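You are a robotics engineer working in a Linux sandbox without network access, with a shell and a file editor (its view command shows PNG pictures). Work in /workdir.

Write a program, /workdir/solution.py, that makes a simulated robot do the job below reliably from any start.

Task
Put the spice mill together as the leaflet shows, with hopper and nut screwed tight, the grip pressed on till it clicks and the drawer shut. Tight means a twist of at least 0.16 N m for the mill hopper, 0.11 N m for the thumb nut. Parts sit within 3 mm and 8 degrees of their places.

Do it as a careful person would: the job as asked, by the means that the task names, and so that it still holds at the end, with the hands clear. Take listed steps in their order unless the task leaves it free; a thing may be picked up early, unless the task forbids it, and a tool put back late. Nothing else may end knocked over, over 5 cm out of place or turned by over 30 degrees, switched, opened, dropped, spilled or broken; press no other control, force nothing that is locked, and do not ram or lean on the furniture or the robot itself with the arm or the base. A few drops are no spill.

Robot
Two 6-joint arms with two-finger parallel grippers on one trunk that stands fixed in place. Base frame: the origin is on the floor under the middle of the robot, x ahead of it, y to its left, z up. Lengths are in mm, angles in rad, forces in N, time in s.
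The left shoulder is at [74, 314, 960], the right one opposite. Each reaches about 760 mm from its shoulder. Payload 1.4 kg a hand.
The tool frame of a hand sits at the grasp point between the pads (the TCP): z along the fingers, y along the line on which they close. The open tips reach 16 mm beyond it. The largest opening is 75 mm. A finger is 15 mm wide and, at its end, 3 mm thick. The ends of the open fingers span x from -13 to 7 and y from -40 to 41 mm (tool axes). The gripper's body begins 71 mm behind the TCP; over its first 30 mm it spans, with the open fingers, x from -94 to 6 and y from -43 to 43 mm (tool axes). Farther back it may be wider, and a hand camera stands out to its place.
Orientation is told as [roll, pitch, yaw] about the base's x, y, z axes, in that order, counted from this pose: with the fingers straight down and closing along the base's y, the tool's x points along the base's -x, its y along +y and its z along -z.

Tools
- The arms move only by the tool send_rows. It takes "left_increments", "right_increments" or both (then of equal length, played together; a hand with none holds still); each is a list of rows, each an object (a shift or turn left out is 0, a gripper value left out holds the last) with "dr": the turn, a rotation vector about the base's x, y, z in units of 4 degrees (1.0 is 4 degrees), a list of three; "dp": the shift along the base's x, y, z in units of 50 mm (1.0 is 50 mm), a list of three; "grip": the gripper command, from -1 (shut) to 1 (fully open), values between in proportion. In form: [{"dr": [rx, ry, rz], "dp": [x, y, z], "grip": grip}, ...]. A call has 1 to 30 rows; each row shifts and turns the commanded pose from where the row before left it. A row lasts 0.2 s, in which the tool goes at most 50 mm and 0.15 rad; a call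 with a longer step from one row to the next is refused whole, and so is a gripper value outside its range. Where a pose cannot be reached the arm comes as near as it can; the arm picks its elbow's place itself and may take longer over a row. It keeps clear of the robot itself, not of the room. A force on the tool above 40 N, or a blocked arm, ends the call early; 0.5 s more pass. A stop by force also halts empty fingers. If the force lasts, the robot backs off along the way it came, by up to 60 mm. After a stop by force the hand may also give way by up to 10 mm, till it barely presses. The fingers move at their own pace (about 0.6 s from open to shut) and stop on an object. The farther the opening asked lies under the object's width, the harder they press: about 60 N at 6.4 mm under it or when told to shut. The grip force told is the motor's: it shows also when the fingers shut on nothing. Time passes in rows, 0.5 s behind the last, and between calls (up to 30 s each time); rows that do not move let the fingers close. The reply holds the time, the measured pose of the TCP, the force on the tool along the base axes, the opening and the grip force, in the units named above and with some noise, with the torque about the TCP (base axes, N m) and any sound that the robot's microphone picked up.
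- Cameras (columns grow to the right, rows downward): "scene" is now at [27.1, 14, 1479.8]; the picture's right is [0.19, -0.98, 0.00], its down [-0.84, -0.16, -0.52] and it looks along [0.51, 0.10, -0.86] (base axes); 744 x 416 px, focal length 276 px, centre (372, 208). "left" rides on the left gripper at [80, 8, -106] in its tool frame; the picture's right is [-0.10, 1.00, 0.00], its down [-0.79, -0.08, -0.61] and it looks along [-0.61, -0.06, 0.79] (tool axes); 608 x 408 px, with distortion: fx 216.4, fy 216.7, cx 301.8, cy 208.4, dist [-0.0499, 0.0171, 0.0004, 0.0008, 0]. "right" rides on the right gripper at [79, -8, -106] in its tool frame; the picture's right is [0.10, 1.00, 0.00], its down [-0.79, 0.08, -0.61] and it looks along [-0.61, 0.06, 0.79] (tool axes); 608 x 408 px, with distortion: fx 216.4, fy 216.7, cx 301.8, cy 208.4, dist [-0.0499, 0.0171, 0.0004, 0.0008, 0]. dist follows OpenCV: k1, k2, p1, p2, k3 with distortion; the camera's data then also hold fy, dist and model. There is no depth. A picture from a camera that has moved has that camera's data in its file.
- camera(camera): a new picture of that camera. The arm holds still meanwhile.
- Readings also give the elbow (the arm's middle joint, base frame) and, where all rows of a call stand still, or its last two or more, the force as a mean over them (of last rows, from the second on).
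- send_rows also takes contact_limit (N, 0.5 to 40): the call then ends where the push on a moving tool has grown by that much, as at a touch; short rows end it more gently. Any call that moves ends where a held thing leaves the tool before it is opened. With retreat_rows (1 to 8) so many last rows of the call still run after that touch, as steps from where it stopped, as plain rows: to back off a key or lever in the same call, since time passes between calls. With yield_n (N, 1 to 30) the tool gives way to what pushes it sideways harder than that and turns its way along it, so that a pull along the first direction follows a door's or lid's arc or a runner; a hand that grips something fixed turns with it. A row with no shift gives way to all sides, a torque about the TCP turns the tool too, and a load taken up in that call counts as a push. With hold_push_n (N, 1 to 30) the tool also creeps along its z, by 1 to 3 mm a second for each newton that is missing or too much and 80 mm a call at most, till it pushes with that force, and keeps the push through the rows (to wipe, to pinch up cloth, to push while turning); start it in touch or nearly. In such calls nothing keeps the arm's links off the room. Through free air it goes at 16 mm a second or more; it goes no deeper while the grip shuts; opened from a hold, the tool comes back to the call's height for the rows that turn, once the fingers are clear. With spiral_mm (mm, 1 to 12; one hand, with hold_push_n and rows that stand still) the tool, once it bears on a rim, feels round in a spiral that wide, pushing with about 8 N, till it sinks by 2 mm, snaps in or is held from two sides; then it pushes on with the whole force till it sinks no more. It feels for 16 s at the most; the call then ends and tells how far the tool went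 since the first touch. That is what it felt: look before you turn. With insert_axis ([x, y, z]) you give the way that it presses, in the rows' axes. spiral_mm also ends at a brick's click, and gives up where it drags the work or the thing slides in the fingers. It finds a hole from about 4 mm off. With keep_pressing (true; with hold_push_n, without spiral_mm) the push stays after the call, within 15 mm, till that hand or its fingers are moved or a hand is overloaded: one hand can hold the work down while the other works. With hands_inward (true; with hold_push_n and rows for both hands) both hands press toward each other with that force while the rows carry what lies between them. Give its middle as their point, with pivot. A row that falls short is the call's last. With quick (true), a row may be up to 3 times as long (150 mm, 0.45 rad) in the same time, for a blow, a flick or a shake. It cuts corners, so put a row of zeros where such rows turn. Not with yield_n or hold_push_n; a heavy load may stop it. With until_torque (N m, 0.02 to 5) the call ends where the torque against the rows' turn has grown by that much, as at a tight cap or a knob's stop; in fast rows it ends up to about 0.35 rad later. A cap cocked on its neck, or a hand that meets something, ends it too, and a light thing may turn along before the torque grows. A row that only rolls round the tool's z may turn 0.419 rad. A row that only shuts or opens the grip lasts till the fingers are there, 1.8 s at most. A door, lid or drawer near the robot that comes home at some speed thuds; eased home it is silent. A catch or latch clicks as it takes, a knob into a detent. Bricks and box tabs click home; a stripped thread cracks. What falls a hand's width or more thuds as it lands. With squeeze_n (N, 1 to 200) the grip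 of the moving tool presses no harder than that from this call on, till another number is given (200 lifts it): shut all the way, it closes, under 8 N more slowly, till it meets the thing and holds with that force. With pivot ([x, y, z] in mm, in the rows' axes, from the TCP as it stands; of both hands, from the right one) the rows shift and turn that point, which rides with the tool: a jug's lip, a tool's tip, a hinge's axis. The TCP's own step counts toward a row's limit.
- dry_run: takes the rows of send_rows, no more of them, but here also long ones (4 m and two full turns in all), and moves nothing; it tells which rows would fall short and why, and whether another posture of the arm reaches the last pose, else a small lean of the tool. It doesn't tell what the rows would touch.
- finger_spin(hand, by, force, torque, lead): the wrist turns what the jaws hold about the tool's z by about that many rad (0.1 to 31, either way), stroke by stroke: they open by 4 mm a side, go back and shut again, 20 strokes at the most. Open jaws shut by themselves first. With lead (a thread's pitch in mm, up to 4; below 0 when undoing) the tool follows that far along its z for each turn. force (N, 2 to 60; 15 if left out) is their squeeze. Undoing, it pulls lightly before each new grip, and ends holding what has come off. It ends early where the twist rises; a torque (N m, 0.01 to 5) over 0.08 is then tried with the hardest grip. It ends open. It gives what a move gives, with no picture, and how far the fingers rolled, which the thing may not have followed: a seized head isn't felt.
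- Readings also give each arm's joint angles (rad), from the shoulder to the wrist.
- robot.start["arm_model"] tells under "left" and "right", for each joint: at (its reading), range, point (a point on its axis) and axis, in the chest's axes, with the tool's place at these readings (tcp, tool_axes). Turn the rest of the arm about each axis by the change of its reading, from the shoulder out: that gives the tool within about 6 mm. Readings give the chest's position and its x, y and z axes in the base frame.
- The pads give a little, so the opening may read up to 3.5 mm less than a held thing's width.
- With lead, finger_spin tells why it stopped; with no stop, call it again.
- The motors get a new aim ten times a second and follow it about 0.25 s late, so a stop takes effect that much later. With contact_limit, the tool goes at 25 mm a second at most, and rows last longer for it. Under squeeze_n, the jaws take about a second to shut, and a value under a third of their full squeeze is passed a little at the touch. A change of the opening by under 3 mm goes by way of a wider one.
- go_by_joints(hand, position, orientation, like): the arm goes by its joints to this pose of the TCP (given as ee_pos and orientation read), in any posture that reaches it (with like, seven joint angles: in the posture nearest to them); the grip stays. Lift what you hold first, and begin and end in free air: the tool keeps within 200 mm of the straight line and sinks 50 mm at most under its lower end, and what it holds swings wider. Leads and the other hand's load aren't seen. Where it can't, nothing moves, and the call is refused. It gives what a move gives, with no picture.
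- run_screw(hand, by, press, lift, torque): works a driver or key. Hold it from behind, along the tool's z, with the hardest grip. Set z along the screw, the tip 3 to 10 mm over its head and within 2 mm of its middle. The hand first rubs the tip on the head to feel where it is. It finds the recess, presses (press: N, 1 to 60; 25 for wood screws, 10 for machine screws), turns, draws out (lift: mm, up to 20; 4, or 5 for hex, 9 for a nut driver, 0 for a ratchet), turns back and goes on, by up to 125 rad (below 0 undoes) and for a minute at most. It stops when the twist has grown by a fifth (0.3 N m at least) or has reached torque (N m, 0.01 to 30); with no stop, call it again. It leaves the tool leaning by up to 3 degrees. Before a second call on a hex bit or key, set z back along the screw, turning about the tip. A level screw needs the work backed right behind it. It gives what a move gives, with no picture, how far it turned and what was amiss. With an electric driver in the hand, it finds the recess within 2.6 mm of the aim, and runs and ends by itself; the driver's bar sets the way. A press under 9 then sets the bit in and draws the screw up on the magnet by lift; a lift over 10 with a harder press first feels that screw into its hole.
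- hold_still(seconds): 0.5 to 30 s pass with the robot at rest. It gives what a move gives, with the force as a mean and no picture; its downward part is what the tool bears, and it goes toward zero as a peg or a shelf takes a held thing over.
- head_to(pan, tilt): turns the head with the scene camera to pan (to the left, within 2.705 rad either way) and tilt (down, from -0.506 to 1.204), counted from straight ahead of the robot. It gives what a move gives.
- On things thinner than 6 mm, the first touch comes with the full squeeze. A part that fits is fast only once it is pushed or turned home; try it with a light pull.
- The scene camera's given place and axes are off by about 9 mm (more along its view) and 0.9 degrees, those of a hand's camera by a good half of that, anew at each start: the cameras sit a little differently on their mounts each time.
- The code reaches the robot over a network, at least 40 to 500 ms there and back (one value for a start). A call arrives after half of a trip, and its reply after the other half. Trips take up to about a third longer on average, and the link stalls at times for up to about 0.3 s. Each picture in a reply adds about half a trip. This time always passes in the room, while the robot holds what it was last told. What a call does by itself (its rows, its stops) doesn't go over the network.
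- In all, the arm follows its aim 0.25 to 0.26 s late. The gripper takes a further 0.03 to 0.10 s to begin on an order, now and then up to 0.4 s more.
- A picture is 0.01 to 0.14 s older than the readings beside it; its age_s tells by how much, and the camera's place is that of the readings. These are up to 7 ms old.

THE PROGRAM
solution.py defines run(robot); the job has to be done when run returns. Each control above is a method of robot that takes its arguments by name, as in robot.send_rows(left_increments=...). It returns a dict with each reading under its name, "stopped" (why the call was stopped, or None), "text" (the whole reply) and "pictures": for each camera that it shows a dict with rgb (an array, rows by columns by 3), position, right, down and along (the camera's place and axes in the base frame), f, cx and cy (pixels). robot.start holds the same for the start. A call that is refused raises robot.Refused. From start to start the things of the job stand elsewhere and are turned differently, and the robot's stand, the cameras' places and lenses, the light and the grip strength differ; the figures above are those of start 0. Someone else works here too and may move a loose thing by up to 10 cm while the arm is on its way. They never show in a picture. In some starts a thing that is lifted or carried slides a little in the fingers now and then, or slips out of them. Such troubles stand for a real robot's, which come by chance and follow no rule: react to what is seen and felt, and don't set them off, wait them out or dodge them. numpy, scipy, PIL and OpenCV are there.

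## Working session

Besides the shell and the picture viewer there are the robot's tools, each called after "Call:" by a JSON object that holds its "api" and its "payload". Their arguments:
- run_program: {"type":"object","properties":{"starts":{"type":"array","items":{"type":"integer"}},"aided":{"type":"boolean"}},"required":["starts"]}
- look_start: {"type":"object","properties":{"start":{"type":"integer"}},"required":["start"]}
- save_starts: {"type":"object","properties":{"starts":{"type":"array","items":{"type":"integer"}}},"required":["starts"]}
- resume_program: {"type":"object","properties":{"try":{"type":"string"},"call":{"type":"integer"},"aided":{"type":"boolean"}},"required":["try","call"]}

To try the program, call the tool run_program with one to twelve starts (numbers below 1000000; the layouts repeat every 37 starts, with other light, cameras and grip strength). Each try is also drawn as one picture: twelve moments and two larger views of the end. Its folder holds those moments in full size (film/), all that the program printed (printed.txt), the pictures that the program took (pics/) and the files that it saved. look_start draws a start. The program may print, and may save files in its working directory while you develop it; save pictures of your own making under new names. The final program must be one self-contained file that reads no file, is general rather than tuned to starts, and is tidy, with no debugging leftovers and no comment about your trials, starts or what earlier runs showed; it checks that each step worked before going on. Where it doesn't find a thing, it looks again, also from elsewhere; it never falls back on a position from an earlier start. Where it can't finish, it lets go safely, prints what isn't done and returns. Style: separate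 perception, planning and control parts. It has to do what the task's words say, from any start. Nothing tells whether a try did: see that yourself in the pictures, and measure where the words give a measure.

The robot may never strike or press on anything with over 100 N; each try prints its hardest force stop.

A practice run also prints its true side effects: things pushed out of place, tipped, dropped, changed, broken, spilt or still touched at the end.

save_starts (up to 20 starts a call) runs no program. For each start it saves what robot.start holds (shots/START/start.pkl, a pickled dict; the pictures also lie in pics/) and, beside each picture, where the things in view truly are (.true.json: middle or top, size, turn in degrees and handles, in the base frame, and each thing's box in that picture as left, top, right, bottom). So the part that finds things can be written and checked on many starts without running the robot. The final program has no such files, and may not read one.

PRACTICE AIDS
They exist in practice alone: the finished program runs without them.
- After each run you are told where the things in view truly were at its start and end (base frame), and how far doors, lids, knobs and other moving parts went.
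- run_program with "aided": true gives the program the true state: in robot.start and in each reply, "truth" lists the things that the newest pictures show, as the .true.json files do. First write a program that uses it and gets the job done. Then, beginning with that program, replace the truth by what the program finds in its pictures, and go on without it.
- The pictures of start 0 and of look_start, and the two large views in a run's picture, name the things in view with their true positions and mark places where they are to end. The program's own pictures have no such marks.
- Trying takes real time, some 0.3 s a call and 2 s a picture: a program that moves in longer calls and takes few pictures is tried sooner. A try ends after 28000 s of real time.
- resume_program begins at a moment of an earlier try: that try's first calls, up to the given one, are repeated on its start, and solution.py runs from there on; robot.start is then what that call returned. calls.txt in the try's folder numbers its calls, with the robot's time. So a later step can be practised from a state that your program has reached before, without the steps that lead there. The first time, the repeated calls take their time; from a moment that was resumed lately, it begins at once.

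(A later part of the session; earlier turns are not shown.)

View /workdir/start0/pics/000_scene.png

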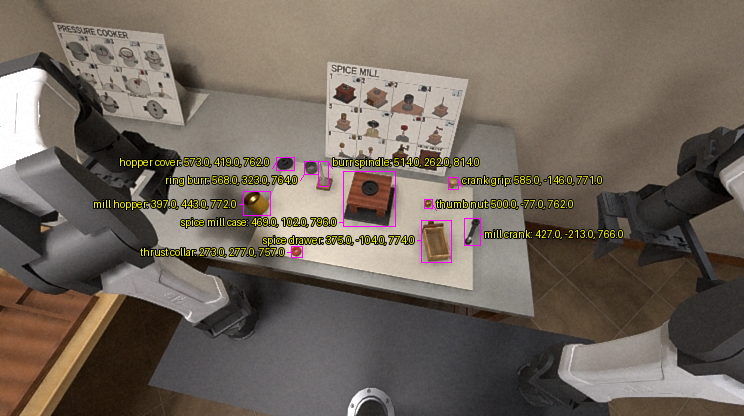

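```bash
cd /workdir; wc -l src/*.py; cat src/p5_control.py
```

```text
   301 src/p1_math.py
   243 src/p2_models.py
   523 src/p3_perception.py
   423 src/p4_planning.py
   291 src/p5_control.py
   810 src/p6_job.py
  2591 total


# ======================================================================================
# Control
# ======================================================================================

SIDES = {"left": 1, "right": -1}
SHOULDER_PLACE = np.array([60, 300, 0])
SQUEEZE = 55


class Setback(Exception):
    """A step went wrong, and can be tried again after a new look."""


class Impasse(Exception):
    """The job can't be carried on."""


class Arm:
    """Moves one arm to true poses, making up for the sag and friction of its joints."""
    FRICTION = np.radians([0.12, 0.27, 0.25, 0.22, 0.18, 0.2])
    MOST_SAG = np.radians([0.8, 1.5, 2.5, 1.6, 1.0, 1.0])
    MOST_LAG = 40.0

    def __init__(self, body, name):
        self.body, self.name = body, name
        start = body.robot.start
        base = np.array(start["chest position"]) + SHOULDER_PLACE * [1, SIDES[name], 1]
        self.command = self.read_pose
        self.kin = Kinematics(base, inv(self.command) @ camera_frame(start["pictures"][name]))
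        self.sag = self.bare_sag = self.trend = np.zeros(6)
        self.part = self.grasp = self.width = None

    def reading(self, key):
        return self.body.readings[f"{self.name}_{key}"]

    @property
    def read_pose(self):
        return pose(self.reading("ee_pos"),
                    Rotation.from_euler("xyz", self.reading("orientation")).as_matrix() @ DOWN)

    @property
    def pose(self):
        return self.kin.true_pose(self.read_pose)

    @property
    def q(self):
        return self.kin.inverse(self.pose)

    @property
    def aimed_q(self):
        return self.kin.inverse(self.kin.true_pose(self.command))

    @property
    def gap(self):
        return self.reading("finger_gap")

    @property
    def twist(self):
        """The torque about the vertical that resists a clockwise turn."""
        return self.reading("torque")[2]

    @property
    def held_pose(self):
        return self.pose @ inv(self.grasp)

    def balls(self):
        return self.kin.balls(self.q, self.gap)

    def load(self):
        return NO_LOAD if self.part is None else apply(inv(self.grasp), self.part.shape.skin(15))

    def send(self, rows, **options):
        """Plays rows; gives the reason if the robot stopped early."""
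        for first in range(0, len(rows), 30):
            reply = self.body.robot.send_rows(**{f"{self.name}_increments": rows[first:first + 30]},
                                              **options)
            self.body.take(reply)
            if reply["stopped"]:
                self.command = self.read_pose
                return reply["stopped"]
        return None

    def follow(self, postures, pace=35, finish=(), **options):
        """Commands a run of postures.  A stop that was not asked for is a setback."""
        rows, targets = [], [self.kin.aim_for(self.kin.forward(q)) for q in postures]
        if not np.isfinite(targets).all():
            raise Setback("a pose is out of reach")
        for q, target in zip(postures, targets):
            self.trend = np.clip(self.trend + (q - self.aimed_q) / self.FRICTION / 1.4, -1, 1)
            step = step_between(self.command, target, self.command[:3, 3])
            count = int(max(norm(step[:3]) / pace, norm(step[3:]) / 0.145)) + 1
            rows += [{"dp": (step[:3] / 50 / count).tolist(),
                      "dr": (np.degrees(step[3:]) / 4 / count).tolist()}] * count
            self.command = target
        stopped = self.send(rows + list(finish), **options)
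        if self.part and self.gap < self.width / 2:
            name, self.part, self.sag = self.part.name, None, self.bare_sag
            raise Setback(f"the {name} slipped out of the fingers")
        if stopped and not ("until_torque" in options and "torque" in stopped):
            raise Setback(f"the {self.name} arm stopped: {stopped}")
        if norm((self.read_pose - self.command)[:3, 3]) > self.MOST_LAG:
            self.follow([self.q])
            raise Setback(f"the {self.name} arm is held up")
        return stopped

    def swing_to(self, goal):
        """Moves all joints evenly to a posture."""
        start = self.aimed_q
        count = int(max(norm((goal - start) * JOINT_LEVERS) / 36, abs(goal - start).max() / 0.11)) + 1
        self.follow(np.linspace(start, goal, count + 1)[1:], 45)
        self.learn_sag()

    def learn_sag(self, gain=0.5):
        """Notes how far the joints trail their command; holds only while the tool is free."""
        trailing = self.aimed_q - self.q - self.FRICTION * self.trend
        self.sag = np.clip(self.sag + gain * (trailing - self.sag), -self.MOST_SAG, self.MOST_SAG)

    def glide(self, *frames, pace=14, **options):
        """Takes the tool through poses on straight lines, leading each joint by its friction."""
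        postures, here, way = [], self.q, self.trend
        for goal in self.kin.inverse(np.array(frames)):
            moving = abs(goal - here) * JOINT_LEVERS > 0.35
            here, way = goal, np.where(moving, np.sign(goal - here), way)
            postures.append(goal + self.sag + self.FRICTION * way)
        return self.follow(postures, pace, **options)

    def settle(self, frame, within=1.0):
        """Brings the tool onto a pose in free air; its height counts for less."""
        for _ in range(3):
            self.glide(frame)
            if norm((self.pose - frame)[:3, 3]) > 14:
                self.follow([self.q + self.sag])
                raise Setback(f"something is in the {self.name} hand's way")
            self.learn_sag()
            if norm((self.pose - frame)[:3, 3] * [1, 1, 0.4]) < within:
                break

    @staticmethod
    def grip_row(gap):
        return {"grip": float(np.clip(gap / 37.5 - 1, -1, 1))}

    def open(self, gap):
        if abs(gap - self.gap) > 1.5:
            self.send([self.grip_row(gap)])

    def close_on(self, part, grasp, width):
        """Shuts the fingers on a part, and checks that they meet something of its width."""
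        self.send([self.grip_row(0)], squeeze_n=SQUEEZE)
        if not width - 3.5 < self.gap < width + 2.5:
            raise Setback(f"the fingers shut to {self.gap} mm on the {part.name}")
        self.part, self.grasp, self.width, self.bare_sag = part, grasp, width, self.sag

    def release(self, spare=7.0):
        """Stops pressing on the held part, and opens the fingers this far off it."""
        self.part, self.sag = None, self.bare_sag
        self.follow([self.q + self.sag], finish=[{}, self.grip_row(self.width + 2 * spare)])


class Screwing:
    """Turns the part in a hand clockwise about an upright line, stroke by stroke.  The hand's
    angle counts from the pose `start`, and keeps between `low` and `high`."""
    FAST, SLOW, PRESS, FEEL = 0.14, 0.05, 4.0, 0.12

    def __init__(self, arm, start, centre, low, high, progress):
        self.arm, self.part, self.thread, self.progress = arm, arm.part, arm.part.thread, progress
        self.start, self.centre, self.low, self.high = start, centre, low, high
        self.angle, self.before, self.on_ramp = 0.0, progress[arm.part], False
        arm.sag = arm.bare_sag

    @property
    def turned(self):
        return self.progress[self.part]

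    def poses(self, angles, press, turning=True):
        turned = self.turned + turning * (self.angle - angles)
        sunk = (np.minimum(turned, self.thread.angle) - min(self.before, self.thread.angle)) / self.thread.angle
        return shifted(revolved(self.start, angles, self.centre), -(sunk * self.thread.length + press)[:, None] * Z)

    def advance(self, angles, press, **options):
        stopped = self.arm.glide(*self.poses(np.array(angles), press), pace=40, **options)
        angle = angles[-1]
        if stopped:
            angle = rotvec(self.arm.pose @ inv(self.start))[2]
        self.progress[self.part] += self.angle - angle
        self.angle = angle
        return stopped

    def stroke(self):
        """Turns as far as the hand can, and feels its way where the twist rises; True once tight."""
        while self.angle > self.low + 0.02:
            if self.on_ramp:
                if self.tighten():
                    return True
                continue
            fast = self.thread.angle - 1.5 - self.turned
            end, pace = (max(self.low, self.angle - fast), self.FAST) if fast > 0.2 else (self.low, self.SLOW)
            angles = np.linspace(self.angle, end, int((self.angle - end) / pace) + 2)[1:]
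            self.on_ramp = bool(self.advance(angles, self.PRESS, until_torque=self.FEEL))
            spy.log("  stroke %.2f h %.1f M %.2f %s" % (self.turned / 2 / np.pi, (self.arm.pose - self.start)[2, 3], self.arm.twist, "STOP" * self.on_ramp), 1 if self.on_ramp else 2)  #dev
        return False

    def tighten(self):
        """Goes on in small steps for as long as the part resists; True once it is tight."""
        twists = []
        while self.on_ramp and self.angle > self.low + 0.02:
            self.advance([self.angle - self.thread.step], 2.0)
            twists.append(self.arm.twist)
            spy.log("  tighten %.2f lag %.1f" % (self.arm.twist, np.degrees(rotvec(self.arm.pose @ inv(revolved(self.start, self.angle, self.centre)))[2])), 2)  #dev
            if twists[-1] > self.thread.twist and (twists[-1] > 1.4 * self.thread.twist or self.holds_twist()):
                spy.log("TIGHT %.2f turns %s" % (self.turned / 2 / np.pi, twists))  #dev
                return True
            self.on_ramp = len(twists) < 3 or np.mean(twists[-3:]) > 0.075
        spy.log("  felt %s" % twists)  #dev
        return False

    def holds_twist(self):
        """A single reading is noisy, so a high one is checked by more of them."""
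        twists = []
        for _ in range(2):
            self.arm.send([{}])
            twists.append(self.arm.twist)
        spy.log("  holds %s" % twists, 2)  #dev
        return np.mean(twists) > self.thread.twist - 0.02

    def take_back(self):
        """Lets go, goes back to the start of a stroke, and takes hold again."""
        arm = self.arm
        arm.release(6.5)
        angles = np.linspace(self.angle, self.high, int((self.high - self.angle) / self.FAST) + 2)[1:]
        frames = self.poses(angles, 0, turning=False)
        arm.glide(*frames, pace=40)
        arm.learn_sag(0.3)
        if norm((arm.pose - frames[-1])[:3, 3]) > 2.5:
            arm.settle(frames[-1], 1.5)
        self.angle = self.high
        arm.close_on(self.part, arm.grasp, arm.width)

    def run(self):
        """Tells whether the part got tight within a few turns more than its thread has."""
        while not self.stroke():
            if self.turned > max(self.before, self.thread.angle) + 5 * np.pi:
                return False
            self.take_back()
        return True


class Body:
    """The robot: its arms, its cameras and its latest readings."""

    def __init__(self, robot):
        self.robot, self.readings, self.sounds = robot, robot.start, []
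        self.arms = {name: Arm(self, name) for name in SIDES}
        self.calibration, self.whites = None, {}

    def take(self, reply):
        self.readings = reply
        self.sounds.append(str(reply.get("heard")))
        spy.reply(self, reply)  #dev

    def heard(self, sound, calls):
        """Whether this sound was picked up in the last so many calls."""
        return any(sound in heard for heard in self.sounds[-calls:])

    def other(self, arm):
        return next(other for other in self.arms.values() if other is not arm)

    def turn_head(self, pan, tilt):
        self.take(self.robot.head_to(pan=pan, tilt=tilt))

    def look(self, camera):
        """A new picture, placed by the calibration and with the robot's own parts marked."""
        reply = self.robot.camera(camera=camera)
        spy.picture(self, camera, reply)  #dev
        view = View(reply["pictures"][camera])
        return self.place(view, camera) if self.calibration else view

    def place(self, view, camera):
        view.frame, view.balls = self.calibration.camera(camera, view.given), np.zeros((0, 4))
        for name, arm in self.arms.items():
            if name == camera:
                view.own_hand = [(hand_shape(round(arm.gap)), inv(arm.kin.mount))]
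            else:
                centres, radii = arm.balls()
                margin = np.clip(0.15 * norm(centres - arm.pose[:3, 3], axis=1), 6, 15)
                view.balls = np.vstack([view.balls, np.c_[apply(inv(view.frame), centres), radii + margin]])
        view.balance(self.calibration.places["board"], self.whites.get(camera))
        self.whites[camera] = view.white
        spy.view(self, camera, view)  #dev
        return view
```

```bash
cd /workdir; sed -n 1,420p src/p6_job.py
```

```text
# ======================================================================================
# The job
# ======================================================================================

FOUND = 0.55
TIME_LIMIT = 3000.0
PARKED = {name: tool([220, 500 * side, 1010]) for name, side in SIDES.items()}
# Room above the table that the hands leave alone while things may be anywhere in it.
LOW_CLUTTER = Shape(box((-230, 260), (-520, 520), (0, 62), UNKNOWN))
HIGH_CLUTTER = Shape(box((-230, 260), (-520, 520), (0, 135), UNKNOWN))
SEARCH_PATTERN = [(0, 0), (0, 0), (2.2, 0), (-2.2, 0), (0, 2), (0, -2)] + [
    tuple(radius * level(angle)[:2]) for radius in (3.6, 5.5) for angle in (0, 3.1, 1, 4.2, 2.1, 5.2)]


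class Mover:
    """Takes the arms from place to place among the things."""

    def __init__(self, body, world):
        self.body, self.world, self.whim = body, world, 0.0

    def space(self, arm, *without, clutter=None, parked=False, whim=0.0):
        other = self.body.other(arm)
        balls = other.kin.balls(other.kin.inverse(PARKED[other.name]), 75) if parked else other.balls()
        extra = [(clutter, self.world.board)] if clutter else []
        return Space(arm.kin, self.world.board, self.world.things(*without) + extra, balls, whim)

    def spaces(self, *without):
        """Each arm's room while the other one is parked."""
        return {name: self.space(arm, *without, parked=True, whim=self.whim)
                for name, arm in self.body.arms.items()}

    def travel(self, arm, frame, clutter=None):
        goal = arm.kin.inverse(frame)
        if norm((goal - arm.q) * JOINT_LEVERS) < 25 and frame is PARKED[arm.name]:
            return
        if arm.kin.slack(goal) < 0:
            raise Setback(f"the {arm.name} arm can't reach its next pose")
        route = self.space(arm, clutter=clutter).route(arm.q, goal, arm.gap, arm.load())
        if route is None:
            raise Setback(f"no free way for the {arm.name} arm")
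        for posture in route:
            arm.swing_to(posture)

    def reach(self, arm, frame, clutter):
        """Travels to a pose that can be done without; tells whether the arm got there."""
        try:
            self.travel(arm, frame, clutter)
        except Setback:
            return False
        return True

    def park(self, *arms):
        for arm in arms or self.body.arms.values():
            self.travel(arm, PARKED[arm.name])

    def rise(self, arm, height):
        """Goes straight up by this much, or as far as the arm reaches."""
        frames = shifted(arm.pose, np.linspace(0, height, int(height / 20) + 2)[1:, None] * Z)
        frames = frames[arm.kin.slack(arm.kin.inverse(frames)) > 0]
        if len(frames):
            arm.glide(*frames, pace=20)
            arm.learn_sag(0.9 if arm.part else 0.5)


class Observer:
    """Keeps the world up to date by looking."""

    def __init__(self, body, world, mover):
        self.body, self.world, self.mover = body, world, mover
        self.last_seen = {}

    def survey(self):
        """Finds board and case, calibrates cameras and arms on them, and finds the parts."""
        world = self.world
        self.mover.park()
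        self.find_furniture()
        self.calibrate()
        world.loose[spindle] = Fit(world.board @ BLOCK_ON_BOARD @ pose(BLOCK_FLOOR * Z),
                                   floor=BOARD_TOP + BLOCK_FLOOR, play=0.02)
        views = []
        for name, arm in self.body.arms.items():
            for aside in (130, 310):
                views += self.look_at(apply(world.board, [10, SIDES[name] * aside, 0]), 270, 0, [arm])
            self.mover.travel(arm, PARKED[name], LOW_CLUTTER)
        views.append(self.body.look("scene"))
        for part in (drawer, hopper, cover, crank, collar, nut, grip, ring):
            self.find_in(views, part)

    def find_furniture(self):
        body, world = self.body, self.world
        for head in (None, (0.0, 1.0), (0.3, 0.9), (-0.3, 0.9)):
            if head:
                body.turn_head(*head)
            body.calibration = None
            view = body.look("scene")
            board = find_board(view)
            calibration = Calibration({name: arm.kin for name, arm in body.arms.items()},
                                      levelled(board.frame), levelled(board.frame))
            calibration.add("scene", "board", Sighting(view, BOARD, board, (0.3, 0.0005)))
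            calibration.solve(2)
            body.calibration, world.board = calibration, calibration.places["board"]
            case = self.find_case(body.place(view, "scene"))
            spy.log("board %.2f case %.2f" % (board.support, case.score))  #dev
            if board.support > 0.4 and case.score > FOUND:
                calibration.first["case"] = levelled(case.frame)
                calibration.add("scene", "case", Sighting(view, CASE, case, (0.3, 0.0005)))
                calibration.solve(1)
                world.board, world.case = calibration.places["board"], calibration.places["case"]
                return
        raise Impasse("the board with the mill's case is not to be seen")

    def find_case(self, view):
        world = self.world
        ways = [(rotation, BOARD_TOP, 0.004, 1) for rotation in about(2, TURNS)]
        shape, members = world.mill()
        return locate([view], shape, lambda point: ways, (world.board, *TABLE),
                      world.things(*members, *world.mounted), 2)

    def calibrate(self):
        body, world, calibration = self.body, self.world, self.body.calibration
        taken = []
        for name, arm in body.arms.items():
            space = self.mover.space(arm, clutter=HIGH_CLUTTER)
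            frames = calibration_views(space, apply(world.case, CASE.middle), 5)
            views, gaps = [], []
            for index, (frame, gap) in enumerate(zip(frames, (75, 50, 25, 8, 75))):
                arm.open(gap)
                self.mover.reach(arm, frame, HIGH_CLUTTER)
                view = body.look(name)
                prior = spread(18, 0.06) if index < 3 else spread(8, 0.04)
                fit = track(view, CASE, calibration.places["case"], prior, [], 16)
                spy.log("cal %s %.2f" % (name, fit.score), 2)  #dev
                if fit.score > FOUND:
                    calibration.add(name, "case", Sighting(view, CASE, fit))
                    calibration.solve(1)
                views.append(view)
                gaps.append(round(arm.gap, 1))
            calibration.add(name, "fingers", find_fingers(views, gaps, arm.kin.given_mount))
            taken += [(name, view) for view in views]
            self.mover.travel(arm, PARKED[name], HIGH_CLUTTER)
        calibration.solve(2)
        for name, view in taken:
            view.frame = calibration.camera(name, view.given)
            fit = refine([(view, BOARD, [(CASE, calibration.places["case"])])],
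                         calibration.places["board"], spread(2, 0.004), (3, 2, 1.3, 0.9))
            calibration.add(name, "board", Sighting(view, BOARD, fit))
        misfits = calibration.solve(2)
        world.board, world.case = calibration.places["board"], calibration.places["case"]
        spy.calibrated(body, world, misfits)  #dev

    def mind_the_time(self):
        if self.body.readings["time"] > TIME_LIMIT:
            raise Impasse("it takes too long")

    def look_at(self, point, reach, bearing, arms=None):
        """A picture of a point by the hand that is best placed for it; none if neither can."""
        self.mind_the_time()
        arms = arms or list(self.body.arms.values())
        options = [(*lookout(self.mover.space(arm, clutter=LOW_CLUTTER, parked=True), point, reach, bearing), arm)
                   for arm in arms]
        _, frame, arm = min(options, key=lambda option: option[0] + norm(option[2].pose[:3, 3] - point) / 600)
        if frame is None:
            return []
        self.mover.park(self.body.other(arm))
        if arm.part is None:
            arm.open(75)
        return [self.body.look(arm.name)] if self.mover.reach(arm, frame, LOW_CLUTTER) else []

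    def find_in(self, views, part):
        world = self.world
        fit = locate(views, part.shape, lambda point: ways_to_lie(part, world.board, point),
                     (world.board, *TABLE), world.things(part))
        spy.found(world, part, fit, "find")  #dev
        if fit.score > FOUND:
            world.loose[part] = fit
        return fit.score > FOUND

    def search(self, part):
        """Looks for a part around where it was last, and then all over the table from several sides."""
        world, near = self.world, self.last_seen.get(part)
        if near is not None and norm((near - world.case[:3, 3])[:2]) < 130 and self.find_on_mill(part):
            return
        spots = [(apply(world.board, [x, y, 0]), bearing) for bearing in (0.6, -0.6)
                 for x, y in ((0, 280), (0, -280), (-90, 0), (130, 180), (130, -180))]
        if near is not None:
            spots.sort(key=lambda spot: norm(spot[0] - near))
            spots[:0] = [(np.r_[near[:2], BOARD_TOP], bearing) for bearing in (0, 0.7)]
        views = []
        for point, bearing in spots:
            views = views[-1:] + self.look_at(point, 230, bearing)
            if self.find_in(views, part):
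                return

    def lose(self, part):
        self.last_seen[part] = self.world.loose.pop(part).frame[:3, 3]

    def find_on_mill(self, part):
        """Looks whether a lost part has stayed on its way into the mill."""
        world = self.world
        for view in self.look_at(apply(world.case @ world.seat(part), part.shape.middle), 210, 0):
            fit = self.sight_mounted(view, self.sight_mill(view), part)
            spy.log("on mill? %s %.2f %s" % (part.name, fit.score, fit.frame[:3, 3].round(1)))  #dev
            if fit.score > FOUND - 0.1 and part is drawer:
                world.mounted[part] = shifted(drawer.seat, (fit.frame - drawer.seat)[1, 3] * Y)
            elif fit.score > FOUND - 0.1:
                world.loose[part] = Fit(world.case @ fit.frame, play=0.05)
                if part.thread and norm((fit.frame - part.seat)[:3, 3]) < part.thread.length + 3.5:
                    world.screwed[part] = 0.0
        return world.knows(part)

    def check_table(self):
        """Makes sure with the head camera that the things are where they were last seen, and
        searches for those that are not."""
        world = self.world
        self.mind_the_time()
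        self.mover.park()
        view = self.body.look("scene")
        self.follow_board(view)
        shape, members = world.mill()
        mill = track(view, shape, world.case, spread((3, 3, 1), (0.005, 0.005, 0.03)), world.things(*members), 2)
        moved = step_between(world.case, mill.frame, world.case[:3, 3])
        spy.log("mill in scene %.2f %s %.1f" % (mill.score, moved[:3].round(1), np.degrees(moved[5])), 2)  #dev
        if mill.score < FOUND or norm(moved[:2]) > 5 or abs(moved[5]) > 0.035:
            self.refind_case(view)
        for part, fit in list(world.loose.items()):
            others = world.things(part)
            if part is spindle or fit.floor is None or visibility(view, part.shape, fit.frame, others) < 0.8:
                continue
            spy.log("  still %s %.2f" % (part.name, overlap(view, part.shape, fit.frame, others, 3)), 3)  #dev
            if overlap(view, part.shape, fit.frame, others, 3) < 0.15:
                spy.log("GONE " + part.name)  #dev
                self.lose(part)
        for part in PARTS:
            if not world.knows(part):
                self.search(part)

    def follow_board(self, view):
        """If the board has slid, so has all that stands on it."""
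        world = self.world
        fit = refine([(view, BOARD, world.things())], world.board, spread((10, 10, 0.01), (1e-4, 1e-4, 0.02)),
                     (5, 4, 3, 2, 1.3, 0.9))
        moved = step_between(world.board, fit.frame, world.board[:3, 3])
        spy.log("board in scene %.2f %s %.1f" % (fit.support, moved[:3].round(1), np.degrees(moved[5])), 2)  #dev
        if fit.support > 0.4 and norm(moved[:2]) + 200 * abs(moved[5]) > 4:
            spy.log("BOARD MOVED")  #dev
            motion = levelled(fit.frame) @ inv(world.board)
            world.board, world.case = motion @ world.board, motion @ world.case
            for loose in world.loose.values():
                if loose.floor != TABLE_TOP:
                    loose.frame = motion @ loose.frame

    def refind_case(self, scene):
        world = self.world
        shape, members = world.mill()
        fit = self.find_case(scene)
        spy.log("REFIND CASE %.2f" % fit.score)  #dev
        if fit.score > FOUND:
            world.case = levelled(fit.frame)
        for bearing in (0, 0.6):
            for view in self.look_at(apply(world.case, CASE.middle), 260, bearing):
                fit = track(view, shape, world.case, spread((5, 5, 1), (0.004, 0.004, 0.04)), world.things(*members))
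                if fit.score > FOUND:
                    world.case = levelled(fit.frame)
                    return
        raise Impasse("the mill's case is not to be found")

    def sight_lying(self, arm, part):
        """A close look at a loose part; tells whether it still lies as it was thought to."""
        world, view = self.world, self.body.look(arm.name)
        known, others = world.loose[part], world.things(part)
        if part in world.screwed:
            known.frame = self.sight_mill(view) @ world.on_thread(part)
            return True
        fit = rest_on_floor(view, part.shape, known, others)
        spy.found(world, part, fit, "close")  #dev
        if fit.floor is not None and (part is not spindle or fit.score < FOUND):
            middle = apply(inv(world.board) @ known.frame, part.shape.middle)[:2]
            reach = 12 if fit.score > FOUND else 50
            rival = locate([view], part.shape, lambda point: ways_to_lie(part, world.board, point),
                           (world.board, middle - reach, middle + reach), others, 2)
            if rival.score > 1.06 * fit.score:
                fit = rival
                spy.found(world, part, fit, "RIVAL")  #dev
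        if fit.score < FOUND - 0.05:
            self.lose(part)
            return False
        world.loose[part] = right_way_up(view, part, fit, others)
        if world.loose[part] is not fit: spy.log("FLIPPED")  #dev
        return True

    def sight_held(self, arm, view):
        """Finds how the part sits in the fingers, which it may have slid in."""
        part, expected, others = arm.part, arm.held_pose, self.world.things()
        closing = arm.pose[:3, 1]
        ahead = unit(np.cross(closing, Z))
        axes = np.array([ahead, closing, np.cross(ahead, closing)]).T
        lever = apply(expected, part.shape.middle) - apply(arm.pose, 8 * Z)
        fit = rated(refine([(view, part.shape, others)], expected,
                           spread((0.8, 0.5, 1.5), (0.012, 0.03, 0.012), axes, lever)), view, part.shape, others)
        slid = track(view, part.shape, expected, spread((3, 0.5, 6), (0.02, 0.2, 0.03), axes, lever), others)
        spy.held(self.world, arm, expected, fit, slid)  #dev
        fit = slid if slid.score > 1.05 * fit.score else fit
        if fit.score > 0.35:
            arm.grasp = inv(right_way_up(view, part, fit, others).frame) @ arm.pose

    def sight_mill(self, view):
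        """The case's pose as the arm that took this picture has it from there."""
        world = self.world
        shape, members = world.mill()
        others = world.things(*members) + [(arm.part.shape, arm.held_pose)
                                           for arm in self.body.arms.values() if arm.part]
        fit = refine([(view, shape, others)], world.case, spread(2.0, (0.003, 0.003, 0.015)),
                     (4, 3, 2, 1.3, 0.9, 0.8))
        spy.mill(world, None, fit)  #dev
        if fit.support < 0.5 and visibility(view, CASE, world.case, others) < 0.15:
            return world.case
        if fit.support < 0.5:
            wide = track(view, shape, world.case, spread((8, 8, 2), (0.003, 0.003, 0.08)), others, 5)
            spy.mill(world, None, wide)  #dev
            if wide.support > fit.support + 0.1:
                fit, world.case = wide, levelled(wide.frame)
        if fit.support < 0.35:
            raise Setback("the mill is not where it was")
        return fit.frame

    def sight_mounted(self, view, case, part):
        """Finds a part anywhere on its way into its seat; the fit is in the case's frame."""
        others, way = self.world.things(part, case=case), -Y if part is drawer else Z
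        seats = case @ shifted(self.world.seat(part), np.arange(0, part.entry + 1, 6)[:, None] * way)
        seats = sorted(seats[1:], key=lambda seat: -overlap(view, part.shape, seat, others, 2))[:2] + [seats[0]]
        prior = spread(1.5 + 2 * abs(way), 0.04, case[:3, :3])
        fit = max((rated(refine([(view, part.shape, others)], seat, prior, (4, 3, 2, 1.3, 0.9, 0.8)),
                         view, part.shape, others) for seat in seats), key=lambda fit: fit.score)
        fit.frame = inv(case) @ fit.frame
        return fit

    def sight_crank(self, view, case):
        """Finds which way the mounted crank points; it droops until the nut is tight."""
        world = self.world
        droop = pose(rotation=about(1, CRANK_DROOP * (nut not in world.mounted)))
        seats = case @ spun(world.crank_turn + np.radians(np.arange(-60, 61, 3))) @ crank.seat @ droop
        fit = best_of(view, CRANK, seats, lambda seat: spread(0.7, (0.01, 0.025, 0.03), seat[:3, :3],
                                                              seat[:3, :3] @ CRANK.middle),
                      world.things(crank, grip, case=case))
        spy.crank(world, case, fit)  #dev
        if fit.support > 0.5:
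            world.mounted[crank] = inv(case) @ fit.frame
            world.crank_turn = heading(world.mounted[crank][:3, 0])
        return fit.support > 0.5


class Assembler:
    """Does the steps of the leaflet one by one, and checks each."""

    def __init__(self, robot):
        self.body, self.world = Body(robot), World()
        self.mover = Mover(self.body, self.world)
        self.observer = Observer(self.body, self.world, self.mover)
        self.done = []
        spy.job = self  #dev

    def assemble(self):
        for arm in self.body.arms.values():
            arm.open(75)
        self.persist(self.observer.survey)
        for part in PARTS:
            self.persist(self.install, part)
            self.done.append(part)
        self.persist(self.inspect)

    def persist(self, step, *parts):
        """Repeats a step until it has worked, and sorts things out after each setback."""
        for setbacks in range(8):
            self.mover.whim = 1.5 * (setbacks > 1)
            try:
                if setbacks:
                    self.free_hands()
                return step(*parts)
            except Setback as setback:
                print(f"Trying again: {setback}.")
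                spy.setback(setback)  #dev
        raise Impasse("too many setbacks")

    def free_hands(self):
        """Puts down what the hands hold, or lets go of it where it is fast, and lifts them off."""
        world = self.world
        for part in world.screwed.keys() - world.mounted.keys():
            world.loose[part] = Fit(world.case @ world.on_thread(part))
        for arm in sorted(self.body.arms.values(), key=lambda arm: arm.part is None):
            if arm.part in world.screwed or arm.part in world.mounted:
                arm.release()
            if arm.part:
                self.mover.rise(arm, self.lift_for(arm.part, arm.held_pose))
                self.put_away(arm)
            elif arm.pose[2, 3] < BOARD_TOP + 215:
                arm.open(min(75, arm.gap + 16))
                self.mover.rise(arm, 60)

    def install(self, part):
        """Brings a part to its seat, by as many moves as that takes."""
        world = self.world
        for _ in range(10):
            if part in world.mounted:
                return self.shut_drawer() if part is drawer else None
            self.observer.check_table()
            if part in world.mounted:
                continue
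            if part not in world.loose:
                raise Setback(f"the {part.name} is not to be found")
            move = self.plan(part)
            spy.move(move)  #dev
            arm = self.body.arms[move.arm]
            if not self.take(arm, move):
                continue
            if move.part in world.screwed:
                self.fasten(arm, arm.held_pose)
                continue
            self.mover.rise(arm, self.lift_for(move.part, move.start))
```

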